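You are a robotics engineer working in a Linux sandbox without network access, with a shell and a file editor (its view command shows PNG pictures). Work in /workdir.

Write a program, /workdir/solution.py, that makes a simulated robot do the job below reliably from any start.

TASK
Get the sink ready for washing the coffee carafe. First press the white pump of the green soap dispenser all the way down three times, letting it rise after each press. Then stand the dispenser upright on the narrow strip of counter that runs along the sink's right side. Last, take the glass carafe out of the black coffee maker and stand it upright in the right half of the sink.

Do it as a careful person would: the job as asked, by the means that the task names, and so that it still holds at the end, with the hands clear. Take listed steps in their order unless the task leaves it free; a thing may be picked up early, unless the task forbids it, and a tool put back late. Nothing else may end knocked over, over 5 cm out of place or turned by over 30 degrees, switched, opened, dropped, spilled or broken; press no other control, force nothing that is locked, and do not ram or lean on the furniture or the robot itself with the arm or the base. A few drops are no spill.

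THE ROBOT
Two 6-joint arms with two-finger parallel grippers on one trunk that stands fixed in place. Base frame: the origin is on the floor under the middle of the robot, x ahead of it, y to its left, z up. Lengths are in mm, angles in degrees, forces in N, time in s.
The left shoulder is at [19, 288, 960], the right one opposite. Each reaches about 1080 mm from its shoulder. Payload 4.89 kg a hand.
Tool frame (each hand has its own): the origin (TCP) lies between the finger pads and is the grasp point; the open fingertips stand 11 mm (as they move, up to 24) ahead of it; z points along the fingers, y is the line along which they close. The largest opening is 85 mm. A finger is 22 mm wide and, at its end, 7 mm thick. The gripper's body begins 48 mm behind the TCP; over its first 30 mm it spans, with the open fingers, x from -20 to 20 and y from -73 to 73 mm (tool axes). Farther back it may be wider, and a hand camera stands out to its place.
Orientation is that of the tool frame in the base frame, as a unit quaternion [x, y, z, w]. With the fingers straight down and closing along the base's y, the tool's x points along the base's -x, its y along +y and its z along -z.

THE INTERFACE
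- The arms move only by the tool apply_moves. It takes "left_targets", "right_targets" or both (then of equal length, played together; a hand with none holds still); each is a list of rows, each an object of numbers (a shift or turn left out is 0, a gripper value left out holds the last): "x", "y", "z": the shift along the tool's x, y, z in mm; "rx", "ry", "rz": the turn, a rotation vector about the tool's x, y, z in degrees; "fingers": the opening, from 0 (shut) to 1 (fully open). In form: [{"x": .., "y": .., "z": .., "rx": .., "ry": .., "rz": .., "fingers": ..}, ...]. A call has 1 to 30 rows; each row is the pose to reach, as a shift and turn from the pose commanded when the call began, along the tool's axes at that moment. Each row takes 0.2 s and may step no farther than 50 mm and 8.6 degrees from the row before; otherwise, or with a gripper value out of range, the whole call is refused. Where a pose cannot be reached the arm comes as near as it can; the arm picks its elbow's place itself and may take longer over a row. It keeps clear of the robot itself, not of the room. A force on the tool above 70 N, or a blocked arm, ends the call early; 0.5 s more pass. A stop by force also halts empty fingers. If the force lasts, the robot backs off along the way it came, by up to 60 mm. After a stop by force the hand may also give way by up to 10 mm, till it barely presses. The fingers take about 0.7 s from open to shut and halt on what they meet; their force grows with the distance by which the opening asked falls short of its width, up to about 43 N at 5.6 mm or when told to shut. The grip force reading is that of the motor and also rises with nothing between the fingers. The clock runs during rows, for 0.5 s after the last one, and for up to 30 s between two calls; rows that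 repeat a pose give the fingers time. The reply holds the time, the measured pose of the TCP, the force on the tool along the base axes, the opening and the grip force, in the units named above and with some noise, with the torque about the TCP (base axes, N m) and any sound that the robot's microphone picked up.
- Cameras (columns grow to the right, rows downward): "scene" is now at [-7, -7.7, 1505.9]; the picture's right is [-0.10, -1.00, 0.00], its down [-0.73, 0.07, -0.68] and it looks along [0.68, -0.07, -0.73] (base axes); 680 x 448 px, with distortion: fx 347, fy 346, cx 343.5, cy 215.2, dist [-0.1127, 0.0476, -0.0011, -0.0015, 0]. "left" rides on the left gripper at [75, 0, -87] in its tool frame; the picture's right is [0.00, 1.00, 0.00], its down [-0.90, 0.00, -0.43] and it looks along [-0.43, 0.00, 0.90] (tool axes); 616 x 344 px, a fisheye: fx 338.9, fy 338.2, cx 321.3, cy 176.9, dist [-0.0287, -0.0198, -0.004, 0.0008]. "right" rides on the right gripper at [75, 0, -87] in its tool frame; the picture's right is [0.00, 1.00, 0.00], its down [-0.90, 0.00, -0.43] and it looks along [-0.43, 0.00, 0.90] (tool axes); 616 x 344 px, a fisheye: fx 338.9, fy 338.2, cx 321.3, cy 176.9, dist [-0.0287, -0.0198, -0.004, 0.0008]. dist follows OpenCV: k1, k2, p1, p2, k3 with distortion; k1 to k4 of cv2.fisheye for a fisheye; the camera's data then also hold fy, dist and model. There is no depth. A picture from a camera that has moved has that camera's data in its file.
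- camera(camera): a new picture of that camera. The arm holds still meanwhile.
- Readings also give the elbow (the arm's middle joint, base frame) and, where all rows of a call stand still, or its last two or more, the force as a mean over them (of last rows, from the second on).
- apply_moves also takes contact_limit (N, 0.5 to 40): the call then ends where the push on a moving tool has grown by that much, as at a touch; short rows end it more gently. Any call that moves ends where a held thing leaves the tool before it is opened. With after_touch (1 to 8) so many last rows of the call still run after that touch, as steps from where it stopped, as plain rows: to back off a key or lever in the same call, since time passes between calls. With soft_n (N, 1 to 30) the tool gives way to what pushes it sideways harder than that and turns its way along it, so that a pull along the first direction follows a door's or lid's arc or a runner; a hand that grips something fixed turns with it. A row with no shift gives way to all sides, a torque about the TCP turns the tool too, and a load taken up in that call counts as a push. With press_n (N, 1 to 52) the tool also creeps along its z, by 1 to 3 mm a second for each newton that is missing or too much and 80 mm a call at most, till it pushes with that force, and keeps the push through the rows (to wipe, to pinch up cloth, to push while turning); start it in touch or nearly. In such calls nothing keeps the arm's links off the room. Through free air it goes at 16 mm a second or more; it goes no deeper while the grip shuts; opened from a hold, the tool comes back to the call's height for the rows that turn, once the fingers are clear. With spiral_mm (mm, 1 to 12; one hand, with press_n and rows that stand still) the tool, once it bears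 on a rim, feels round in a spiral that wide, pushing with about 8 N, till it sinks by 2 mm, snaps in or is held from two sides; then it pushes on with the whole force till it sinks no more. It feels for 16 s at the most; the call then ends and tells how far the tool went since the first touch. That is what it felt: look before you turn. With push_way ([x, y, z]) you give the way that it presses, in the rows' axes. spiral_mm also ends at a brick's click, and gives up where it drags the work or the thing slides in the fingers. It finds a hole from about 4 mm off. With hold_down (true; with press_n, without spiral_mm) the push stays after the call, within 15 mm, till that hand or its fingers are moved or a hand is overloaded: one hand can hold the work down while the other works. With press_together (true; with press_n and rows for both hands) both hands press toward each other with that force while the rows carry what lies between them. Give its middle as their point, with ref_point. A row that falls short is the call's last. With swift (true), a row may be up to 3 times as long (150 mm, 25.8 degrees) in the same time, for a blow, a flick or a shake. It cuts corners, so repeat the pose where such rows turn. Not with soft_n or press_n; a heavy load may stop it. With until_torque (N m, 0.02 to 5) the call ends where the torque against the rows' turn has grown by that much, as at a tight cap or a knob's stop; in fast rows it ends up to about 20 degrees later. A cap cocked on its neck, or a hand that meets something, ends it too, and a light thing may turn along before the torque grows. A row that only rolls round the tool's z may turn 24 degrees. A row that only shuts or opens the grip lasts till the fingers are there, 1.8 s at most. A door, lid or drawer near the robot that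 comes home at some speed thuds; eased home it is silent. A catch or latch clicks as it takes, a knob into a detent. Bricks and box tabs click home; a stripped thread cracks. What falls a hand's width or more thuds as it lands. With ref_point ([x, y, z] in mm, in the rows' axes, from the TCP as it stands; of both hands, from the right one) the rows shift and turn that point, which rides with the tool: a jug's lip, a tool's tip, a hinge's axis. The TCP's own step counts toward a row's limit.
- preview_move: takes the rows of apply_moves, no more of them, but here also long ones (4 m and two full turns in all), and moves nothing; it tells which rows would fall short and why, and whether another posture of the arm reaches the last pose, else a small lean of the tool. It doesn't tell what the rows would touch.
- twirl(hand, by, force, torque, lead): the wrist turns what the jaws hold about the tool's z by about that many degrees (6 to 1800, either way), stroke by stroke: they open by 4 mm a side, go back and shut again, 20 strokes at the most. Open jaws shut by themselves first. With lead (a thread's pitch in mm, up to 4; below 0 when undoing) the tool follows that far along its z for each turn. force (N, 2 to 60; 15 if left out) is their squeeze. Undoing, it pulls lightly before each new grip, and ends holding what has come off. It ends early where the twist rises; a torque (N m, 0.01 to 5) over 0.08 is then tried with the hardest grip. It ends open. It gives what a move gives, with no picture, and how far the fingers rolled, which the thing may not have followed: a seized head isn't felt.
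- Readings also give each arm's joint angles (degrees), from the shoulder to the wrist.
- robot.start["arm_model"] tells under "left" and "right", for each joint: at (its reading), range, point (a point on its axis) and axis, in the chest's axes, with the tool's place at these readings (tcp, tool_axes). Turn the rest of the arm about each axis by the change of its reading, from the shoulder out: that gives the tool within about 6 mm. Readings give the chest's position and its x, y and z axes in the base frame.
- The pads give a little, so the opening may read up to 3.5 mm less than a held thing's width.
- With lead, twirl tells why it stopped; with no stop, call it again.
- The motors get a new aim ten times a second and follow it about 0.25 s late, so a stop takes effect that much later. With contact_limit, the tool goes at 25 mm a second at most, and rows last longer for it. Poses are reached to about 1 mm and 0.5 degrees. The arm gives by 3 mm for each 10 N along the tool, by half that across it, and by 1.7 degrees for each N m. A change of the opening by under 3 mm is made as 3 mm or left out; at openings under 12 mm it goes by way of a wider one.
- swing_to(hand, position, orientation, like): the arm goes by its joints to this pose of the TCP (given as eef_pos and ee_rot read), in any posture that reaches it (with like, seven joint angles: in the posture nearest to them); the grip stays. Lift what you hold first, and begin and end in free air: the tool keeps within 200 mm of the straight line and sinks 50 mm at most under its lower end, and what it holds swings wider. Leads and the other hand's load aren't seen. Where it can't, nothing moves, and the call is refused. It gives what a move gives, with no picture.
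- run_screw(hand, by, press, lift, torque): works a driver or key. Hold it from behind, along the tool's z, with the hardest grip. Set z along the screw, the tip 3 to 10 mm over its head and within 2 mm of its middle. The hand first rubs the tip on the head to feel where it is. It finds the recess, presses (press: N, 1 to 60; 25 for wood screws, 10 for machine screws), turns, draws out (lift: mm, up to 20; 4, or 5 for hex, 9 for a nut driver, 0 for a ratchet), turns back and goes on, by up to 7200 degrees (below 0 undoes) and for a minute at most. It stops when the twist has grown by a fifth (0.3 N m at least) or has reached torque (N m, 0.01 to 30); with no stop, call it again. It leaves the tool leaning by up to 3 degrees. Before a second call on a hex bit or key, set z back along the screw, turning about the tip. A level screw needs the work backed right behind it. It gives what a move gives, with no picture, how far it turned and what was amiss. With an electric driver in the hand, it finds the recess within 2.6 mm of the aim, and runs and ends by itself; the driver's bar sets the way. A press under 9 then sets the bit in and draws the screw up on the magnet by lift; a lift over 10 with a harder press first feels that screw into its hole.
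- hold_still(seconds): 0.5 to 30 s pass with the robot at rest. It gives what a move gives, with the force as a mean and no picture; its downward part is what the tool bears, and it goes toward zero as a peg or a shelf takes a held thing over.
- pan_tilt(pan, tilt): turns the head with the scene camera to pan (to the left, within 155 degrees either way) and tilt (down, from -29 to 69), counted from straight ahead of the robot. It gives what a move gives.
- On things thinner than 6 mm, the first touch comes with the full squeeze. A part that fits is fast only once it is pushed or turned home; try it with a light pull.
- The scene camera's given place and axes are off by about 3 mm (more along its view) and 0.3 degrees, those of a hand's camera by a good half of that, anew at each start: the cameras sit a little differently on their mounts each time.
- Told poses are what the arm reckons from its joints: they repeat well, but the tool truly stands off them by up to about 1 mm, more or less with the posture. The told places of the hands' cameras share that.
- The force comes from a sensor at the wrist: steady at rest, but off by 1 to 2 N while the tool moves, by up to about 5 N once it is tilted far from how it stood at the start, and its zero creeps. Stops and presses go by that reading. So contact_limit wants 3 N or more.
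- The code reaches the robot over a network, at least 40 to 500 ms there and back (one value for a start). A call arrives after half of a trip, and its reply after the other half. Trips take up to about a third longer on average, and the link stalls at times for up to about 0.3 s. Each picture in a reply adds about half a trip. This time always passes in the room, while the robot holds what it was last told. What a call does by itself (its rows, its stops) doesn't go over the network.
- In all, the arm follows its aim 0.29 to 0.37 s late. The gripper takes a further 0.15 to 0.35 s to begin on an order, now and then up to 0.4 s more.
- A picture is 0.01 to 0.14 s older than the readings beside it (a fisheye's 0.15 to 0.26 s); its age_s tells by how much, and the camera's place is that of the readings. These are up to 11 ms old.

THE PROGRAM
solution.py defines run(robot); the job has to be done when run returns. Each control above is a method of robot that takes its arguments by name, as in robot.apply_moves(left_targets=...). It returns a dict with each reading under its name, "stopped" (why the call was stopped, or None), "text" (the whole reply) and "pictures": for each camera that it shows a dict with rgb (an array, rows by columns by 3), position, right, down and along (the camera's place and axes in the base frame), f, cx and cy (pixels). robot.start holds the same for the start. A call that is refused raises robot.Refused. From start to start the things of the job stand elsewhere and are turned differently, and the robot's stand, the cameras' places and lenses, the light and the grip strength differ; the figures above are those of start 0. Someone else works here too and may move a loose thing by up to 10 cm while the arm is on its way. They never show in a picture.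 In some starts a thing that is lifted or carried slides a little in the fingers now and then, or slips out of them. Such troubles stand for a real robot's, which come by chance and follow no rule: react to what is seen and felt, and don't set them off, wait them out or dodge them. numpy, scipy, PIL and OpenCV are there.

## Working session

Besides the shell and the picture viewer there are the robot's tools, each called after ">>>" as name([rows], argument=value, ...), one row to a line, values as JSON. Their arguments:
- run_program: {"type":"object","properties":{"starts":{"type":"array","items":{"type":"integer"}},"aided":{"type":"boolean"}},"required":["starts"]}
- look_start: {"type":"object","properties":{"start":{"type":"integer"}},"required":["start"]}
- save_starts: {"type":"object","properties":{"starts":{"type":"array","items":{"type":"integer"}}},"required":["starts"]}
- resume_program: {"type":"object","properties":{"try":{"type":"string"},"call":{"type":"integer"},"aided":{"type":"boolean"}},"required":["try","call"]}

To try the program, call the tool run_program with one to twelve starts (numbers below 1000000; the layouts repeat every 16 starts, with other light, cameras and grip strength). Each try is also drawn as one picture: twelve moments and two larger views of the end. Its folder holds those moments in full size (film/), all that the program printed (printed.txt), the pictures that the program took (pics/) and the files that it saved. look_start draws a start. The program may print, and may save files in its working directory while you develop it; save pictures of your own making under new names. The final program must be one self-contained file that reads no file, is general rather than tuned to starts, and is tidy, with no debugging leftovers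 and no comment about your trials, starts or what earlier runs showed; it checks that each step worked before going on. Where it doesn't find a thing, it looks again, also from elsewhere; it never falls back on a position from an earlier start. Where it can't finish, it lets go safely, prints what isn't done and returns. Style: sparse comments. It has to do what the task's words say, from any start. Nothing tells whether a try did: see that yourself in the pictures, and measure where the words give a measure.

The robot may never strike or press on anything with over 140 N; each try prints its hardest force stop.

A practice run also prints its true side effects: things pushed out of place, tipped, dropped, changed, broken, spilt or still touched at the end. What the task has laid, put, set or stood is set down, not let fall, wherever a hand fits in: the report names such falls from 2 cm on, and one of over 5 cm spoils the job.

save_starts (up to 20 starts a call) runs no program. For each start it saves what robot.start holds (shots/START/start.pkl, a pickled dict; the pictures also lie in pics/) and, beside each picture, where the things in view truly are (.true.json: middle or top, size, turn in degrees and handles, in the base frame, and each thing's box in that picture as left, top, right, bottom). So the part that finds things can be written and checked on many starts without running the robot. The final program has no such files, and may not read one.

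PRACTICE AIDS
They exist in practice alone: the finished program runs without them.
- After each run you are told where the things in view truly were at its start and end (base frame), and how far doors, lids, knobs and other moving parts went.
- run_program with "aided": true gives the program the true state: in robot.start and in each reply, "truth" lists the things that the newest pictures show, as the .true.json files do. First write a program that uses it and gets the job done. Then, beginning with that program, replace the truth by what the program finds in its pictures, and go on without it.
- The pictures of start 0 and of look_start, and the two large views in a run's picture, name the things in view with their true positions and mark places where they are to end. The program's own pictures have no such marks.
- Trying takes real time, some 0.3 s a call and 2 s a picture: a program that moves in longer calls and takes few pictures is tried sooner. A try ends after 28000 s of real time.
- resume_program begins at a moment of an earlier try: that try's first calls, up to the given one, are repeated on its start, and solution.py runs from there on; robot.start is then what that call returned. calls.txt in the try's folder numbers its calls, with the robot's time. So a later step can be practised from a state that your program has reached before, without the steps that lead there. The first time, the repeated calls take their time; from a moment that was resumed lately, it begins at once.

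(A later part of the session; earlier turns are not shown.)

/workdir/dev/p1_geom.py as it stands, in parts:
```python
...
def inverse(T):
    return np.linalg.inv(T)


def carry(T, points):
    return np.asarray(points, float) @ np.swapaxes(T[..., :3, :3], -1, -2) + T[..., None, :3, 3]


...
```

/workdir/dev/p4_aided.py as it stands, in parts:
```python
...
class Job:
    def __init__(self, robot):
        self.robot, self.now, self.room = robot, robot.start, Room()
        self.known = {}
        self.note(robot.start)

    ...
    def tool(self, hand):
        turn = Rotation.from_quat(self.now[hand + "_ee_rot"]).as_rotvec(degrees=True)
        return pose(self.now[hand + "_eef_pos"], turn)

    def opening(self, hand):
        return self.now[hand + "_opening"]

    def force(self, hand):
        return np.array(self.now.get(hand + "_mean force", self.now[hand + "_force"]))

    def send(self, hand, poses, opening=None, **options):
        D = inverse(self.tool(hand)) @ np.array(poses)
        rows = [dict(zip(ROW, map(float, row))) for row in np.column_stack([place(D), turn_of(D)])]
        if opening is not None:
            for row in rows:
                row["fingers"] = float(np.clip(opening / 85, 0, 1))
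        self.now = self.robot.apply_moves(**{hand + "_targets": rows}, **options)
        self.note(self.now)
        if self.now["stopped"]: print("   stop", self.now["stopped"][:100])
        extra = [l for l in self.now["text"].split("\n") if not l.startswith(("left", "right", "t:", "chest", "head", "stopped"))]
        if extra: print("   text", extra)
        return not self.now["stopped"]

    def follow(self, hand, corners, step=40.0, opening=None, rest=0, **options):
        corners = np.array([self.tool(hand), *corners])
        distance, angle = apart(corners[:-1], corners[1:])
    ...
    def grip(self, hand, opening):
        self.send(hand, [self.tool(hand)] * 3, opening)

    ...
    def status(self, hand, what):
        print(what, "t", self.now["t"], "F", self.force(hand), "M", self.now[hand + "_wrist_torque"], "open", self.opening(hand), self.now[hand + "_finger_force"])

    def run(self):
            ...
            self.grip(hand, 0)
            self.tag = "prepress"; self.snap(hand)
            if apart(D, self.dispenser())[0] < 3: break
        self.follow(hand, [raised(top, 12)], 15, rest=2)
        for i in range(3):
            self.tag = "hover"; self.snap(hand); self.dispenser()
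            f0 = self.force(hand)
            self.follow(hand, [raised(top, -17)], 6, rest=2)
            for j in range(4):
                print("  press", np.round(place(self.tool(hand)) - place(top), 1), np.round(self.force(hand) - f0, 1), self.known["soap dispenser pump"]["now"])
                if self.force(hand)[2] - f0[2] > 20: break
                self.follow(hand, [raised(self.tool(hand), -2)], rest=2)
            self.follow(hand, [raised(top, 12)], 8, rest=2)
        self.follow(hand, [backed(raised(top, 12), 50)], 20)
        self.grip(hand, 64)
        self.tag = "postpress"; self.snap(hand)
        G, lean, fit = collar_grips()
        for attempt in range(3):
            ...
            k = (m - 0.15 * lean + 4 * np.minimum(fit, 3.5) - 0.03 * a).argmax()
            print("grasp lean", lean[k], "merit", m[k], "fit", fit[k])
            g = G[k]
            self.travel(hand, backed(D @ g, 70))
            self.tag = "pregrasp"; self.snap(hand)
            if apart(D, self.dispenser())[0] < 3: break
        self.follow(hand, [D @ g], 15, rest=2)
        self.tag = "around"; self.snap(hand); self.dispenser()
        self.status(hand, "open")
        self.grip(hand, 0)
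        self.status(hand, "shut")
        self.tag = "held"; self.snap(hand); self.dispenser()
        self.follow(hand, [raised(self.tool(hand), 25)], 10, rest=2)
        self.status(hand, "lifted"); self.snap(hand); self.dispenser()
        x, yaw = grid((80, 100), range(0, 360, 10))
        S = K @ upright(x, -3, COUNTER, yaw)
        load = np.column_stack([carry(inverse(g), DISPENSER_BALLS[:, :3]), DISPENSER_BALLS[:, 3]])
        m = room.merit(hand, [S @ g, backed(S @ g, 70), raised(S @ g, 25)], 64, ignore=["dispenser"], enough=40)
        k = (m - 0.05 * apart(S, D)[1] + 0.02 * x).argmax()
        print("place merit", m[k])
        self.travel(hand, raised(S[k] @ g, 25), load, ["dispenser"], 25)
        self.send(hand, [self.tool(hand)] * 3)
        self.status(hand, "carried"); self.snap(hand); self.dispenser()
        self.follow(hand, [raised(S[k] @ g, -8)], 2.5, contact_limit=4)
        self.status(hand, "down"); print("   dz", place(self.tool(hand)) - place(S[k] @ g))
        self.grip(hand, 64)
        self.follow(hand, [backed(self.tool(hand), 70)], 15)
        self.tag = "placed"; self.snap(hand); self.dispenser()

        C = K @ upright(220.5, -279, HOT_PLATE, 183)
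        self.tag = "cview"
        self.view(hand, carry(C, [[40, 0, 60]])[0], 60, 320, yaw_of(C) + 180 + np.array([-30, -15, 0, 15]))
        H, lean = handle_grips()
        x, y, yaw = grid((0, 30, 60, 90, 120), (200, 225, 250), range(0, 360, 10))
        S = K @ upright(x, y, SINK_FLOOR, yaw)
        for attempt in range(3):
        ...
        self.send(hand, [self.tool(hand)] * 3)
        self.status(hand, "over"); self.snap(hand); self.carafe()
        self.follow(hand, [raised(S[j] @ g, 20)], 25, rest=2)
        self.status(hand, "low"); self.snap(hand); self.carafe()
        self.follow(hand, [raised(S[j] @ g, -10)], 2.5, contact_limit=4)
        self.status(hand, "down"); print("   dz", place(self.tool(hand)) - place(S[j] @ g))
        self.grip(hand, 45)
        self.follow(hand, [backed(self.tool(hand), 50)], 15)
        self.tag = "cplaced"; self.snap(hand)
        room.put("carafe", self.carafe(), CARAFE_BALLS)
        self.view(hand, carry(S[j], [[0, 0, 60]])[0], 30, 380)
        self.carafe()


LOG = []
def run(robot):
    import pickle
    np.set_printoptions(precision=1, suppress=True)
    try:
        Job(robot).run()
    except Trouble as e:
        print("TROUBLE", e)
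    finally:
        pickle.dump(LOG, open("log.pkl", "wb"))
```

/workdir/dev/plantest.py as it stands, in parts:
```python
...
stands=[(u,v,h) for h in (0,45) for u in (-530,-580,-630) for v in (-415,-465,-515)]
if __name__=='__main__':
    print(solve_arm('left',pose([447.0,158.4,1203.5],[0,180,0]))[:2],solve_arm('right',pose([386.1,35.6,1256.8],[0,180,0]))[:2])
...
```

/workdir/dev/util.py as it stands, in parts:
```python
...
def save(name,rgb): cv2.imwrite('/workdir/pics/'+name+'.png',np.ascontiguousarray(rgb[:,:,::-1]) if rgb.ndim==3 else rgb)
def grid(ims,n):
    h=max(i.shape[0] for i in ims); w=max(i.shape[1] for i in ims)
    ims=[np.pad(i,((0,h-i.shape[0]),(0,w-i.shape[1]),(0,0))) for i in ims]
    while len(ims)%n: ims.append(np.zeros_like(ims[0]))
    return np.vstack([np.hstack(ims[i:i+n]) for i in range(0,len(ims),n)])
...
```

>>> run_program(starts=[2], aided=true)

```text
start 2: the program ran to its end; ended at 121 s after 71 calls; force stops 0; side effects: none; picture: runs/005_start2/film.png
truly, at the start (base frame, mm): soap dispenser pump middle [588.0, 724.0, 918.0], slid to -0.0 (shut 0.0, open 13.0); soap dispenser middle [582.0, 716.0, 828.0], turned -126.0 degrees; sink counter top [530.0, 465.0, 910.0], turned -90.0 degrees; coffee carafe middle [727.0, 185.0, 997.0], turned -177.0 degrees; kitchen sink top [590.0, 689.0, 760.0], turned -90.0 degrees; coffee maker lid middle [765.0, 156.0, 1161.0], turned to -0.0 degrees (shut 0.0, open 58.0)
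truly, at the end (base frame, mm): soap dispenser pump middle [617.0, 470.0, 1068.0], slid to -0.0 (shut 0.0, open 13.0); soap dispenser middle [611.0, 462.0, 978.0], turned -130.0 degrees; sink counter top [530.0, 465.0, 910.0], turned -90.0 degrees; coffee carafe middle [603.0, 709.0, 815.0], turned 130.0 degrees; spoon middle [488.0, 1017.0, 940.0], turned -154.0 degrees; fork middle [510.0, 1057.0, 942.0], turned -79.0 degrees; faucet lever middle [832.0, 887.0, 1125.0], turned to -0.0 degrees (shut 0.0, open 28.0); sink stopper middle [832.0, 700.0, 932.0], turned -90.0 degrees; lid middle [830.0, 585.0, 1096.0], turned -80.0 degrees; teaspoon middle [441.0, 1064.0, 918.0], turned 64.0 degrees; dish soap bottle middle [830.0, 585.0, 1007.0], turned -80.0 degrees; spoon middle [475.0, 1088.0, 940.0], turned -10.0 degrees; cutlery caddy middle [470.0, 1050.0, 855.0], turned -90.0 degrees; soap refill bottle middle [825.0, 472.0, 1034.0], turned -75.0 degrees; lid middle [825.0, 472.0, 1153.0], turned -75.0 degrees; shaker bottle middle [835.0, 1105.0, 1029.0], turned -90.0 degrees
truly, parts that move: soap dispenser pump slides from 0 (shut) to 13 (open) mm: -0 at the start, -0 to 13 on the way, -0 at the end; coffee maker lid turns from 0 (shut) to 58 (open) degrees: -0 at the start, -0 to -0 on the way, -0 at the end; faucet lever turns from 0 (shut) to 28 (open) degrees: -0 at the start, -0 to -0 on the way, -0 at the end; coffee maker switch turns from 0 (shut) to 14 (open) degrees: -0 at the start, -0 to -0 on the way, -0 at the end; outlet test button slides from 0 (shut) to 3 (open) mm: -0 at the start, -0 to -0 on the way, -0 at the end
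7] [-0.4 -0.8 12.3] 10.4
  press [  0.   -0.4 -12.6] [-1.3 -1.2 13.7] 12.0
  press [  0.   -0.  -13.5] [-0.9 -1.  15.9] 13.0
  press [ -0.1  -0.  -13.5] [-0.2 -0.8 19.1] 13.0
   dispenser [583.0, 716.0, 828.0] -126.0 0 -0.0
grasp lean 0.0 merit 30.0 fit 4.0
   dispenser [583.0, 716.0, 828.0] -126.0 0 -0.0
   dispenser [583.0, 716.0, 828.0] -126.0 0 -0.0
open t 55.0 F [-0.  -0.   0.3] M [-0.04, 0.02, 0.01] open 64.3 0.1
shut t 57.0 F [-0.2 -0.2  0.6] M [-0.05, -0.03, 0.01] open 30.9 41.1
   dispenser [583.0, 716.0, 829.0] -126.0 0 -0.0
   stop stopped in row 5 (left hand): the held thing left the tool; the commanded pose is now the measured o
lifted t 58.5 F [ 0.  -0.5 -0.4] M [0.07, 0.02, -0.01] open 22.1 40.6
   dispenser [586.0, 713.0, 830.0] -126.0 2 -0.0
place merit 22.191375732421875
carried t 64.9 F [1.4 1.6 2.9] M [0.17, -0.06, 0.0] open 21.8 41.5
   dispenser [610.0, 462.0, 979.0] -130.0 0 2.1
   stop stopped in row 4 (left hand): the force on the tool changed by as much as was asked; the commanded p
down t 66.4 F [0.1 0.4 3.3] M [0.15, -0.07, -0.02] open 21.8 41.1
   dz [ 0.6  0.5 26.2]
   dispenser [611.0, 462.0, 978.0] -130.0 0 -0.0
   carafe [727.0, 185.0, 997.0] -177.0 0 [[659.0, 181.0, 1004.0]]
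carafe lean 45.0 0 merit 29.45630645751953 28.038002217297628 90.0 225.0 130.0
   carafe [727.0, 185.0, 997.0] -177.0 0 [[659.0, 181.0, 1004.0]]
   carafe [727.0, 185.0, 997.0] -177.0 0 [[659.0, 181.0, 1004.0]]
open t 83.4 F [ 0.5 -2.  -1.3] M [0.23, -0.14, 0.2] open 44.9 0.0
shut t 85.7 F [ 0.5 -1.9 -1.1] M [0.22, -0.12, 0.19] open 13.9 40.6
   carafe [727.0, 185.0, 997.0] -177.0 0 [[659.0, 181.0, 1004.0]]
lifted t 87.5 F [ 0.5 -1.8 -2.3] M [0.2, -0.14, 0.12] open 13.6 40.5
   carafe [726.0, 184.0, 997.0] -177.0 0 [[657.0, 181.0, 1004.0]]
out t 94.3 F [ 1.  -1.9 -4. ] M [0.22, 0.09, 0.16] open 13.6 41.0
   carafe [591.0, 178.0, 995.0] -177.0 0 [[523.0, 175.0, 1002.0]]
over t 107.6 F [ 0.3 -0.1 -5. ] M [-0.07, -0.05, -0.07] open 13.6 40.0
   carafe [602.0, 712.0, 984.0] 130.0 7 [[559.0, 763.0, 999.0]]
low t 110.8 F [0.4 0.6 0.1] M [-0.54, -0.41, -0.08] open 13.6 40.9
   carafe [601.0, 712.0, 822.0] 130.0 6 [[558.0, 764.0, 836.0]]
   stop stopped in row 8 (left hand): the force on the tool changed by as much as was asked; the commanded p
down t 113.2 F [ 1.1  0.3 -0.9] M [-0.43, -0.12, -0.11] open 13.6 40.9
   dz [-1.  0.  8.]
   carafe [603.0, 709.0, 815.0] 130.0 0 [[559.0, 762.0, 822.0]]
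   carafe [603.0, 709.0, 815.0] 130.0 0 [[559.0, 762.0, 822.0]]
```

```bash
cd /workdir; head -24 runs/005_start2/printed.txt; ls runs/005_start2; cd dev; cat > sheet.py <<'E'
import sys,pickle,glob
from util import *
def log(run): return pickle.load(open(glob.glob(f'/workdir/runs/{run:03d}_*/log.pkl')[0],'rb'))
if __name__=='__main__':
    L=log(int(sys.argv[1])); idx=eval(sys.argv[2]) if len(sys.argv)>2 else range(len(L))
    ims=[]
    for i in idx:
        e=L[i]; im=(255*(e['pic']['rgb'][::-1,::-1]/255.)**0.75).astype(np.uint8)[:,98:498].copy()
        cv2.putText(im,f"{i} {e['tag']}",(5,335),0,0.6,(255,255,0),2); ims.append(im)
    save('o',grid(ims,4))
E
python3 sheet.py 5 "[7,8,9,10,11,12,13,15,16,17,18,19]"
```

```text
   dispenser [582.0, 716.0, 828.0] -126.0 0 -0.0
press lean 0.0 merit 30.0
   dispenser [582.0, 716.0, 828.0] -126.0 0 -0.0
   dispenser [582.0, 716.0, 828.0] -126.0 0 -0.0
  press [  0.3  -0.1 -11.4] [-1.9 -1.7 12.4] 11.1
  press [  0.5   0.1 -12.8] [-2.1 -1.9 14. ] 12.5
  press [  0.4  -0.3 -13.2] [-1.9 -1.9 16.4] 13.0
  press [  0.5  -0.2 -13.2] [-3.  -2.5 20.9] 13.0
   dispenser [582.0, 716.0, 828.0] -126.0 0 -0.0
  press [ -0.3  -0.  -11.1] [-1.5 -1.2 12.5] 10.7
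  press [ -0.2   0.1 -12.3] [-1.7 -1.6 14.1] 12.0
  press [  0.   -0.  -13.4] [-1.8 -1.7 15.6] 13.0
  press [  0.3  -0.2 -13.5] [-2.8 -0.5 19.5] 13.0
   dispenser [583.0, 716.0, 828.0] -126.0 0 -0.0
  press [  0.   -0.3 -10.7] [-0.4 -0.8 12.3] 10.4
  press [  0.   -0.4 -12.6] [-1.3 -1.2 13.7] 12.0
  press [  0.   -0.  -13.5] [-0.9 -1.  15.9] 13.0
  press [ -0.1  -0.  -13.5] [-0.2 -0.8 19.1] 13.0
   dispenser [583.0, 716.0, 828.0] -126.0 0 -0.0
grasp lean 0.0 merit 30.0 fit 4.0
   dispenser [583.0, 716.0, 828.0] -126.0 0 -0.0
   dispenser [583.0, 716.0, 828.0] -126.0 0 -0.0
open t 55.0 F [-0.  -0.   0.3] M [-0.04, 0.02, 0.01] open 64.3 0.1
shut t 57.0 F [-0.2 -0.2  0.6] M [-0.05, -0.03, 0.01] open 30.9 41.1
calls.txt
film
film.png
log.pkl
pics
printed.txt
solution.py
```

View /workdir/pics/o.png

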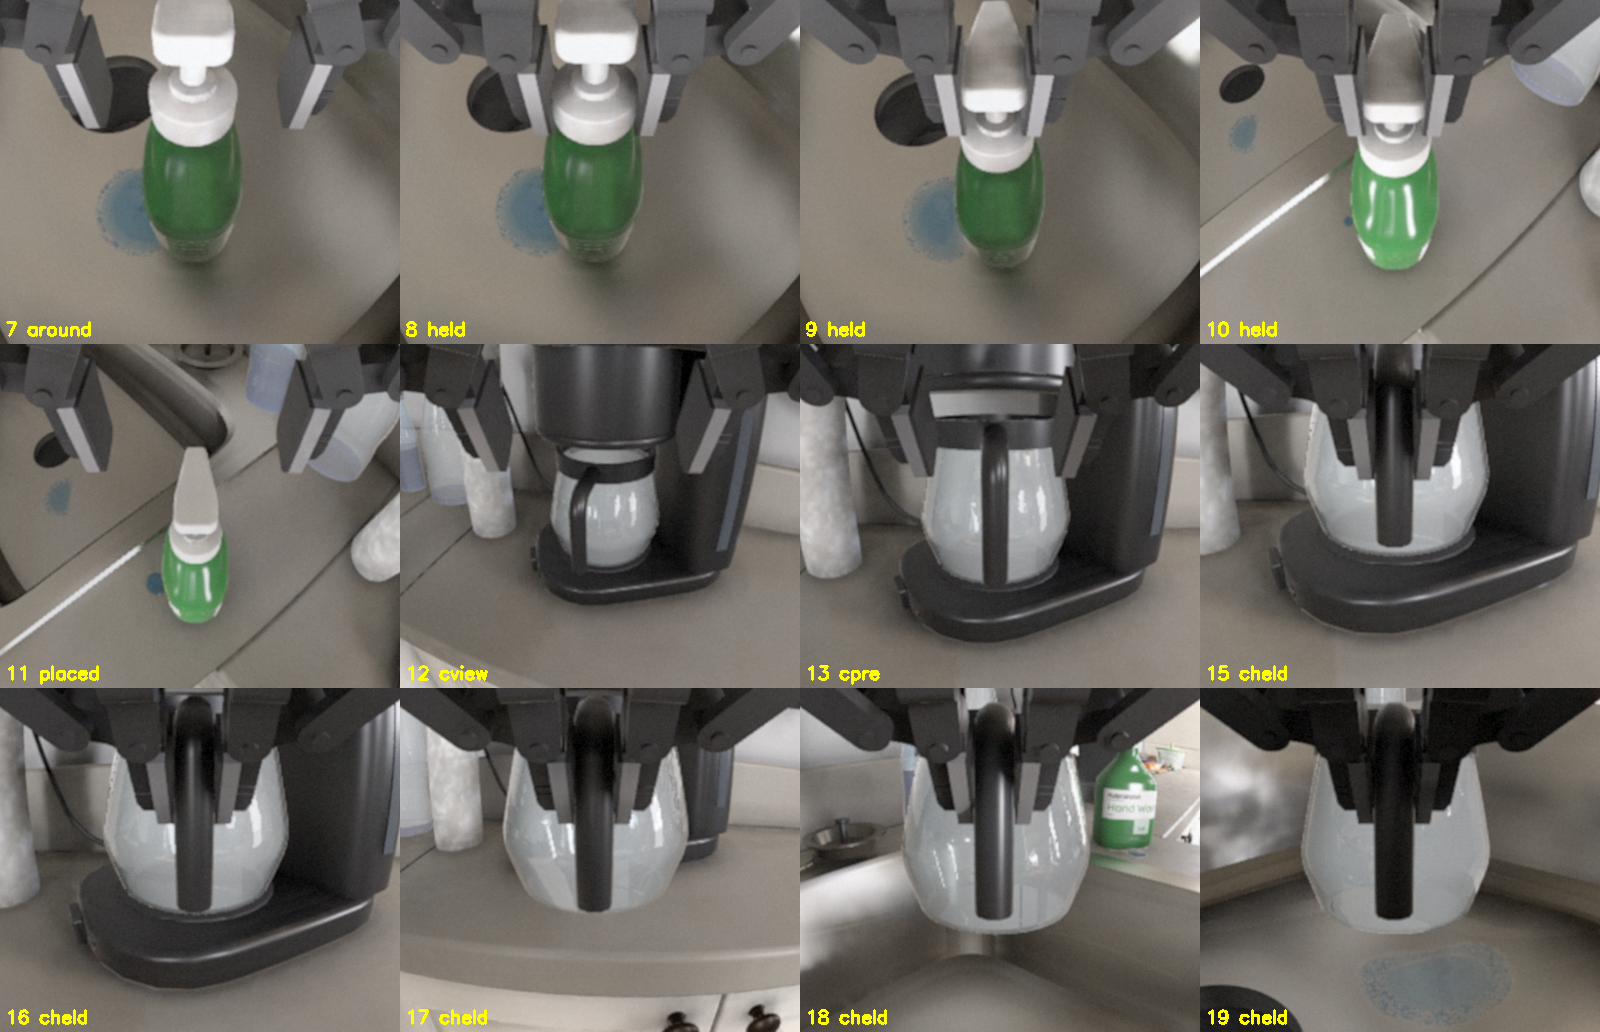

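```bash
cd /workdir/dev; python3 - <<'E'
s=open('p4_aided.py').read()
s=s.replace('''        if extra: print("   text", extra)
''','''        if extra: print("   text", extra)
        if self.holding:
            t = self.known[self.holding]
            print("      held", self.now["t"], len(rows), "rel", carry(inverse(self.tool(hand)), [t["centre"]])[0], "tilt", t["tilt"], "z", t["foot_top_z"][0], "open", self.opening(hand), "F", self.force(hand))
''')
s=s.replace('self.known = {}','self.known = {}; self.holding = None')
s=s.replace('''        self.status(hand, "open")
        self.grip(hand, 0)
        self.status(hand, "shut")
        self.tag = "held"''','''        self.holding = "soap dispenser"
        self.grip(hand, 0)
        self.tag = "held"''')
s=s.replace('''        self.status(hand, "open")
        self.grip(hand, 0)
        self.status(hand, "shut")
        self.tag = "cheld"''','''        self.holding = "coffee carafe"
        self.grip(hand, 0)
        self.tag = "cheld"''')
s=s.replace('self.tag = "placed";','self.holding = None; self.tag = "placed";').replace('self.tag = "cplaced";','self.holding = None; self.tag = "cplaced";')
s=s.replace('''LOG = []
''','''LOG = []
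import builtins
TXT = []
def print(*a): TXT.append(" ".join(map(str, a)))
''').replace('''        pickle.dump(LOG''','''        open("log.txt", "w").write("\\n".join(TXT) + "\\n")
        pickle.dump(LOG''')
s=s.replace("range(4):\n                print(\"  press\"","range(5):\n                if i == 0 or j > 2: print(\"  press\"")
open('p4_aided.py','w').write(s)
E
cat p1_geom.py p2_plan.py p4_aided.py > ../solution.py
```

```text
(no output)
```

>>> run_program(starts=[0,1,3,5,7,11,13,14], aided=true)

```text
start 0: the program ran to its end; ended at 132 s after 75 calls; force stops 0; side effects: none; picture: runs/006_start0/film.png
truly, at the start (base frame, mm): soap dispenser pump middle [939.0, 86.0, 918.0], slid to -0.0 (shut 0.0, open 13.0); soap dispenser middle [941.0, 96.0, 828.0], turned 78.0 degrees; sink counter top [704.0, -46.0, 910.0], turned -135.0 degrees; coffee carafe middle [645.0, -383.0, 997.0], turned 138.0 degrees; kitchen sink top [904.0, 70.0, 760.0], turned -135.0 degrees; coffee maker lid middle [651.0, -430.0, 1161.0], turned to -0.0 degrees (shut 0.0, open 58.0); drip coffee maker middle [651.0, -429.0, 1032.0], turned 163.0 degrees; coffee maker switch middle [684.0, -321.0, 927.0], turned to -0.0 degrees (shut 0.0, open 14.0); paper towel roll middle [799.0, -297.0, 1057.0], turned -135.0 degrees
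truly, at the end (base frame, mm): soap dispenser pump middle [770.0, -128.0, 1068.0], slid to -0.0 (shut 0.0, open 13.0); soap dispenser middle [773.0, -118.0, 978.0], turned 75.0 degrees; sink counter top [704.0, -46.0, 910.0], turned -135.0 degrees; coffee carafe middle [946.0, 51.0, 815.0], turned 95.0 degrees; kitchen sink top [904.0, 70.0, 760.0], turned -135.0 degrees; spoon middle [1064.0, 374.0, 940.0], turned 161.0 degrees; fork middle [1033.0, 410.0, 941.0], turned 93.0 degrees; fork middle [1108.0, 387.0, 942.0], turned -124.0 degrees; sink stopper middle [1083.0, -93.0, 932.0], turned -135.0 degrees; lid middle [1001.0, -173.0, 1096.0], turned -125.0 degrees; dish soap bottle middle [1001.0, -173.0, 1007.0], turned -125.0 degrees; teaspoon middle [1064.0, 442.0, 918.0], turned 19.0 degrees; cutlery caddy middle [1075.0, 410.0, 855.0], turned -135.0 degrees; faucet lever middle [1216.0, 40.0, 1125.0], turned to -0.0 degrees (shut 0.0, open 28.0); spoon middle [1105.0, 434.0, 940.0], turned -55.0 degrees; coffee maker lid middle [651.0, -430.0, 1161.0], turned to -0.0 degrees (shut 0.0, open 58.0)
truly, parts that move: soap dispenser pump slides from 0 (shut) to 13 (open) mm: -0 at the start, -0 to 13 on the way, -0 at the end; coffee maker lid turns from 0 (shut) to 58 (open) degrees: -0 at the start, -0 to -0 on the way, -0 at the end; coffee maker switch turns from 0 (shut) to 14 (open) degrees: -0 at the start, -0 to -0 on the way, -0 at the end; faucet lever turns from 0 (shut) to 28 (open) degrees: -0 at the start, -0 to -0 on the way, -0 at the end; outlet test button slides from 0 (shut) to 3 (open) mm: -0 at the start, -0 to -0 on the way, -0 at the end; outlet reset button slides from 0 (shut) to 3 (open) mm: 3 at the start, 3 to 3 on the way, 3 at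 the end

start 1: the program ran to its end; ended at 153 s after 75 calls; force stops 0; side effects: none; picture: runs/006_start1/film.png
truly, at the start (base frame, mm): soap dispenser pump middle [949.0, 85.0, 918.0], slid to -0.0 (shut 0.0, open 13.0); soap dispenser middle [940.0, 81.0, 828.0], turned -152.0 degrees; sink counter top [739.0, -81.0, 910.0], turned -135.0 degrees; coffee carafe middle [681.0, -419.0, 997.0], turned 138.0 degrees; kitchen sink top [940.0, 35.0, 760.0], turned -135.0 degrees; coffee maker lid middle [687.0, -466.0, 1161.0], turned to -0.0 degrees (shut 0.0, open 58.0); drip coffee maker middle [686.0, -464.0, 1032.0], turned 163.0 degrees; coffee maker switch middle [719.0, -356.0, 927.0], turned to -0.0 degrees (shut 0.0, open 14.0)
truly, at the end (base frame, mm): soap dispenser pump middle [801.0, -146.0, 1068.0], slid to -0.0 (shut 0.0, open 13.0); soap dispenser middle [793.0, -140.0, 978.0], turned 145.0 degrees; sink counter top [739.0, -81.0, 910.0], turned -135.0 degrees; coffee carafe middle [958.0, -1.0, 815.0], turned 105.0 degrees; kitchen sink top [940.0, 35.0, 760.0], turned -135.0 degrees; lid middle [1036.0, -208.0, 1096.0], turned -125.0 degrees; dish soap bottle middle [1036.0, -208.0, 1007.0], turned -125.0 degrees; sink stopper middle [1119.0, -128.0, 932.0], turned -135.0 degrees; spoon middle [1099.0, 339.0, 940.0], turned 161.0 degrees; coffee maker lid middle [687.0, -466.0, 1161.0], turned to -0.0 degrees (shut 0.0, open 58.0); fork middle [1069.0, 374.0, 941.0], turned 93.0 degrees; soap refill bottle middle [953.0, -285.0, 1034.0], turned -120.0 degrees; lid middle [953.0, -285.0, 1153.0], turned -120.0 degrees; fork middle [1143.0, 352.0, 942.0], turned -124.0 degrees; faucet lever middle [1251.0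, 4.0, 1125.0], turned to -0.0 degrees (shut 0.0, open 28.0); paper towel roll middle [834.0, -332.0, 1057.0], turned -135.0 degrees
truly, parts that move: soap dispenser pump slides from 0 (shut) to 13 (open) mm: -0 at the start, -0 to 13 on the way, -0 at the end; coffee maker lid turns from 0 (shut) to 58 (open) degrees: -0 at the start, -0 to -0 on the way, -0 at the end; coffee maker switch turns from 0 (shut) to 14 (open) degrees: -0 at the start, -0 to -0 on the way, -0 at the end; faucet lever turns from 0 (shut) to 28 (open) degrees: -0 at the start, -0 to -0 on the way, -0 at the end

start 3: the program ran to its end; ended at 139 s after 72 calls; force stops 0; side effects: none; picture: runs/006_start3/film.png
truly, at the start (base frame, mm): soap dispenser pump middle [693.0, 734.0, 918.0], slid to -0.0 (shut 0.0, open 13.0); soap dispenser middle [683.0, 736.0, 828.0], turned 172.0 degrees; sink counter top [580.0, 465.0, 910.0], turned -90.0 degrees; coffee carafe middle [777.0, 185.0, 997.0], turned -177.0 degrees; kitchen sink top [640.0, 689.0, 760.0], turned -90.0 degrees
truly, at the end (base frame, mm): soap dispenser pump middle [669.0, 459.0, 1068.0], slid to -0.0 (shut 0.0, open 13.0); soap dispenser middle [660.0, 462.0, 978.0], turned 160.0 degrees; sink counter top [580.0, 465.0, 910.0], turned -90.0 degrees; coffee carafe middle [657.0, 711.0, 815.0], turned 133.0 degrees; kitchen sink top [640.0, 689.0, 760.0], turned -90.0 degrees; spoon middle [538.0, 1017.0, 940.0], turned -154.0 degrees; fork middle [491.0, 1020.0, 941.0], turned 138.0 degrees; fork middle [560.0, 1057.0, 942.0], turned -79.0 degrees; faucet lever middle [882.0, 887.0, 1125.0], turned to -0.0 degrees (shut 0.0, open 28.0); sink stopper middle [882.0, 700.0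, 932.0], turned -90.0 degrees; lid middle [880.0, 585.0, 1096.0], turned -80.0 degrees; teaspoon middle [491.0, 1064.0, 918.0], turned 64.0 degrees; dish soap bottle middle [880.0, 585.0, 1007.0], turned -80.0 degrees; spoon middle [525.0, 1088.0, 940.0], turned -10.0 degrees; cutlery caddy middle [520.0, 1050.0, 855.0], turned -90.0 degrees; soap refill bottle middle [875.0, 472.0, 1034.0], turned -75.0 degrees
truly, parts that move: soap dispenser pump slides from 0 (shut) to 13 (open) mm: -0 at the start, -0 to 13 on the way, -0 at the end; faucet lever turns from 0 (shut) to 28 (open) degrees: -0 at the start, -0 to -0 on the way, -0 at the end; coffee maker switch turns from 0 (shut) to 14 (open) degrees: -0 at the start, -0 to -0 on the way, -0 at the end; outlet test button slides from 0 (shut) to 3 (open) mm: -0 at the start, -0 to -0 on the way, -0 at the end; coffee maker lid turns from 0 (shut) to 58 (open) degrees: -0 at the start, -0 to -0 on the way, -0 at the end; outlet reset button slides from 0 (shut) to 3 (open) mm: 3 at the start, 3 to 3 on the way, 3 at the end

start 5: the program ran to its end; ended at 127 s after 70 calls; force stops 0; side effects: none; picture: runs/006_start5/film.png
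truly, at the start (base frame, mm): soap dispenser pump middle [556.0, 710.0, 918.0], slid to -0.0 (shut 0.0, open 13.0); soap dispenser middle [563.0, 704.0, 828.0], turned -39.0 degrees; sink counter top [630.0, 415.0, 910.0], turned -90.0 degrees; coffee carafe middle [827.0, 135.0, 997.0], turned -177.0 degrees; kitchen sink top [690.0, 639.0, 760.0], turned -90.0 degrees
truly, at the end (base frame, mm): soap dispenser pump middle [721.0, 406.0, 1068.0], slid to -0.0 (shut 0.0, open 13.0); soap dispenser middle [730.0, 411.0, 978.0], turned 30.0 degrees; sink counter top [630.0, 415.0, 910.0], turned -90.0 degrees; coffee carafe middle [705.0, 658.0, 815.0], turned 130.0 degrees; kitchen sink top [690.0, 639.0, 760.0], turned -90.0 degrees; spoon middle [588.0, 967.0, 940.0], turned -154.0 degrees; fork middle [610.0, 1007.0, 942.0], turned -79.0 degrees; faucet lever middle [932.0, 837.0, 1125.0], turned to -0.0 degrees (shut 0.0, open 28.0); sink stopper middle [932.0, 650.0, 932.0], turned -90.0 degrees; lid middle [930.0, 535.0, 1096.0], turned -80.0 degrees; spoon middle [575.0, 1038.0, 940.0], turned -10.0 degrees; dish soap bottle middle [930.0, 535.0, 1007.0], turned -80.0 degrees; cutlery caddy middle [570.0, 1000.0, 855.0], turned -90.0 degrees; soap refill bottle middle [925.0, 422.0, 1034.0], turned -75.0 degrees; lid middle [925.0, 422.0, 1153.0], turned -75.0 degrees; shaker bottle middle [935.0, 1055.0, 1029.0], turned -90.0 degrees
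truly, parts that move: soap dispenser pump slides from 0 (shut) to 13 (open) mm: -0 at the start, -0 to 13 on the way, -0 at the end; faucet lever turns from 0 (shut) to 28 (open) degrees: -0 at the start, -0 to -0 on the way, -0 at the end; coffee maker switch turns from 0 (shut) to 14 (open) degrees: -0 at the start, -0 to -0 on the way, -0 at the end; coffee maker lid turns from 0 (shut) to 58 (open) degrees: -0 at the start, -0 to -0 on the way, -0 at the end; outlet reset button slides from 0 (shut) to 3 (open) mm: 3 at the start, 3 to 3 on the way, 3 at the end

start 7: the program ran to its end; ended at 147 s after 75 calls; force stops 0; side effects: none; picture: runs/006_start7/film.png
truly, at the start (base frame, mm): soap dispenser pump middle [765.0, 744.0, 918.0], slid to -0.0 (shut 0.0, open 13.0); soap dispenser middle [757.0, 750.0, 828.0], turned 145.0 degrees; sink counter top [580.0, 465.0, 910.0], turned -90.0 degrees; coffee carafe middle [777.0, 185.0, 997.0], turned -177.0 degrees; kitchen sink top [640.0, 689.0, 760.0], turned -90.0 degrees; lid middle [880.0, 585.0, 1096.0], turned -80.0 degrees; lid middle [875.0, 472.0, 1153.0], turned -75.0 degrees; coffee maker lid middle [815.0, 156.0, 1161.0], turned to -0.0 degrees (shut 0.0, open 58.0)
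truly, at the end (base frame, mm): soap dispenser pump middle [688.0, 456.0, 1068.0], slid to -0.0 (shut 0.0, open 13.0); soap dispenser middle [680.0, 461.0, 978.0], turned 145.0 degrees; sink counter top [580.0, 465.0, 910.0], turned -90.0 degrees; coffee carafe middle [654.0, 708.0, 815.0], turned 130.0 degrees; kitchen sink top [640.0, 689.0, 760.0], turned -90.0 degrees; spoon middle [538.0, 1017.0, 940.0], turned -154.0 degrees; fork middle [560.0, 1057.0, 942.0], turned -79.0 degrees; faucet lever middle [882.0, 887.0, 1125.0], turned to -0.0 degrees (shut 0.0, open 28.0); sink stopper middle [882.0, 700.0, 932.0], turned -90.0 degrees; lid middle [880.0, 585.0, 1096.0], turned -80.0 degrees; teaspoon middle [491.0, 1064.0, 918.0], turned 64.0 degrees; spoon middle [525.0, 1088.0, 940.0], turned -10.0 degrees; dish soap bottle middle [880.0, 585.0, 1007.0], turned -80.0 degrees; cutlery caddy middle [520.0, 1050.0, 855.0], turned -90.0 degrees; soap refill bottle middle [875.0, 472.0, 1034.0], turned -75.0 degrees; lid middle [875.0, 472.0, 1153.0], turned -75.0 degrees
truly, parts that move: soap dispenser pump slides from 0 (shut) to 13 (open) mm: -0 at the start, -0 to 13 on the way, -0 at the end; coffee maker lid turns from 0 (shut) to 58 (open) degrees: -0 at the start, -0 to -0 on the way, -0 at the end; faucet lever turns from 0 (shut) to 28 (open) degrees: -0 at the start, -0 to -0 on the way, -0 at the end; coffee maker switch turns from 0 (shut) to 14 (open) degrees: -0 at the start, -0 to -0 on the way, -0 at the end; outlet reset button slides from 0 (shut) to 3 (open) mm: 3 at the start, 3 to 3 on the way, 3 at the end

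start 11: the program ran to its end; ended at 123 s after 75 calls; force stops 1, the hardest at 70 N; side effects: none; picture: runs/006_start11/film.png
truly, at the start (base frame, mm): soap dispenser pump middle [972.0, -28.0, 918.0], slid to -0.0 (shut 0.0, open 13.0); soap dispenser middle [964.0, -22.0, 828.0], turned 145.0 degrees; sink counter top [774.0, -117.0, 910.0], turned -135.0 degrees; coffee carafe middle [716.0, -454.0, 997.0], turned 138.0 degrees; kitchen sink top [975.0, -1.0, 760.0], turned -135.0 degrees; coffee maker lid middle [722.0, -501.0, 1161.0], turned to -0.0 degrees (shut 0.0, open 58.0); drip coffee maker middle [721.0, -499.0, 1032.0], turned 163.0 degrees; coffee maker switch middle [754.0, -392.0, 927.0], turned to -0.0 degrees (shut 0.0, open 14.0); paper towel roll middle [870.0, -368.0, 1057.0], turned -135.0 degrees; drip coffee maker cord middle [904.0, -433.0, 1055.0]; small skillet middle [632.0, -753.0, 1229.0], turned -135.0 degrees
truly, at the end (base frame, mm): soap dispenser pump middle [836.0, -180.0, 1068.0], slid to -0.0 (shut 0.0, open 13.0); soap dispenser middle [828.0, -174.0, 978.0], turned 148.0 degrees; sink counter top [774.0, -117.0, 910.0], turned -135.0 degrees; coffee carafe middle [1008.0, -21.0, 815.0], turned 115.0 degrees; kitchen sink top [975.0, -1.0, 760.0], turned -135.0 degrees; sink stopper middle [1154.0, -164.0, 932.0], turned -135.0 degrees; fork middle [1104.0, 339.0, 941.0], turned 93.0 degrees; cutlery caddy middle [1146.0, 339.0, 855.0], turned -135.0 degrees; fork middle [1178.0, 316.0, 942.0], turned -124.0 degrees; dish soap bottle middle [1071.0, -244.0, 1007.0], turned -125.0 degrees; teaspoon middle [1135.0, 371.0, 918.0], turned 19.0 degrees; spoon middle [1176.0, 363.0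, 940.0], turned -55.0 degrees; lid middle [1071.0, -244.0, 1096.0], turned -125.0 degrees; faucet lever middle [1287.0, -31.0, 1125.0], turned to -0.0 degrees (shut 0.0, open 28.0); soap refill bottle middle [988.0, -320.0, 1034.0], turned -120.0 degrees; coffee maker lid middle [722.0, -501.0, 1161.0], turned to -0.0 degrees (shut 0.0, open 58.0)
truly, parts that move: soap dispenser pump slides from 0 (shut) to 13 (open) mm: -0 at the start, -0 to 13 on the way, -0 at the end; coffee maker lid turns from 0 (shut) to 58 (open) degrees: -0 at the start, -0 to -0 on the way, -0 at the end; coffee maker switch turns from 0 (shut) to 14 (open) degrees: -0 at the start, -0 to -0 on the way, -0 at the end; faucet lever turns from 0 (shut) to 28 (open) degrees: -0 at the start, -0 to -0 on the way, -0 at the end

start 13: the program ran to its end; ended at 0 s after 0 calls; force stops 0; side effects: none; picture: runs/006_start13/film.png
truly, at the start (base frame, mm): soap dispenser pump middle [967.0, 5.0, 918.0], slid to -0.0 (shut 0.0, open 13.0); soap dispenser middle [957.0, 4.0, 828.0], turned -176.0 degrees; sink counter top [704.0, -46.0, 910.0], turned -135.0 degrees; coffee carafe middle [645.0, -383.0, 997.0], turned 138.0 degrees; kitchen sink top [904.0, 70.0, 760.0], turned -135.0 degrees; coffee maker lid middle [651.0, -430.0, 1161.0], turned to -0.0 degrees (shut 0.0, open 58.0); drip coffee maker middle [651.0, -429.0, 1032.0], turned 163.0 degrees; coffee maker switch middle [684.0, -321.0, 927.0], turned to -0.0 degrees (shut 0.0, open 14.0); paper towel roll middle [799.0, -297.0, 1057.0], turned -135.0 degrees
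truly, at the end (base frame, mm): soap dispenser pump middle [967.0, 5.0, 918.0], slid to -0.0 (shut 0.0, open 13.0); soap dispenser middle [957.0, 4.0, 828.0], turned -176.0 degrees; sink counter top [704.0, -46.0, 910.0], turned -135.0 degrees; coffee carafe middle [645.0, -383.0, 997.0], turned 138.0 degrees; kitchen sink top [904.0, 70.0, 760.0], turned -135.0 degrees; coffee maker lid middle [651.0, -430.0, 1161.0], turned to -0.0 degrees (shut 0.0, open 58.0); drip coffee maker middle [651.0, -429.0, 1032.0], turned 163.0 degrees; coffee maker switch middle [684.0, -321.0, 927.0], turned to -0.0 degrees (shut 0.0, open 14.0); paper towel roll middle [799.0, -297.0, 1057.0], turned -135.0 degrees
truly, parts that move: soap dispenser pump slides from 0 (shut) to 13 (open) mm: -0 at the start, -0 to -0 on the way, -0 at the end; coffee maker lid turns from 0 (shut) to 58 (open) degrees: -0 at the start, -0 to -0 on the way, -0 at the end; coffee maker switch turns from 0 (shut) to 14 (open) degrees: -0 at the start, -0 to -0 on the way, -0 at the end

start 14: the program ran to its end; ended at 158 s after 74 calls; force stops 0; side effects: none; picture: runs/006_start14/film.png
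truly, at the start (base frame, mm): soap dispenser pump middle [1013.0, 144.0, 918.0], slid to -0.0 (shut 0.0, open 13.0); soap dispenser middle [1022.0, 139.0, 828.0], turned -29.0 degrees; sink counter top [774.0, -46.0, 910.0], turned -135.0 degrees; coffee carafe middle [716.0, -383.0, 997.0], turned 138.0 degrees; coffee maker lid middle [722.0, -430.0, 1161.0], turned to -0.0 degrees (shut 0.0, open 58.0); drip coffee maker middle [722.0, -429.0, 1032.0], turned 163.0 degrees
truly, at the end (base frame, mm): soap dispenser pump middle [833.0, -112.0, 1068.0], slid to -0.0 (shut 0.0, open 13.0); soap dispenser middle [841.0, -118.0, 978.0], turned -35.0 degrees; sink counter top [774.0, -46.0, 910.0], turned -135.0 degrees; coffee carafe middle [1014.0, 52.0, 815.0], turned 166.0 degrees; kitchen sink top [975.0, 70.0, 760.0], turned -135.0 degrees; dish soap bottle middle [1071.0, -173.0, 1007.0], turned -125.0 degrees; lid middle [1071.0, -173.0, 1096.0], turned -125.0 degrees; sink stopper middle [1154.0, -93.0, 932.0], turned -135.0 degrees; soap refill bottle middle [988.0, -249.0, 1034.0], turned -120.0 degrees; coffee maker lid middle [722.0, -430.0, 1161.0], turned to -0.0 degrees (shut 0.0, open 58.0); paper towel roll middle [870.0, -297.0, 1057.0], turned -135.0 degrees; lid middle [988.0, -249.0, 1153.0], turned -120.0 degrees; spoon middle [1135.0, 374.0, 940.0], turned 161.0 degrees; fork middle [1104.0, 410.0, 941.0], turned 93.0 degrees; coffee maker switch middle [754.0, -321.0, 927.0], turned to -0.0 degrees (shut 0.0, open 14.0); fork middle [1178.0, 387.0, 942.0], turned -124.0 degrees
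truly, parts that move: soap dispenser pump slides from 0 (shut) to 13 (open) mm: -0 at the start, -0 to 13 on the way, -0 at the end; coffee maker lid turns from 0 (shut) to 58 (open) degrees: -0 at the start, -0 to -0 on the way, -0 at the end; faucet lever turns from 0 (shut) to 28 (open) degrees: -0 at the start, -0 to -0 on the way, -0 at the end; coffee maker switch turns from 0 (shut) to 14 (open) degrees: -0 at the start, -0 to -0 on the way, -0 at the end; outlet reset button slides from 0 (shut) to 3 (open) mm: 3 at the start, 3 to 3 on the way, 3 at the end; outlet test button slides from 0 (shut) to 3 (open) mm: -0 at the start, -0 to -0 on the way, -0 at the end
```

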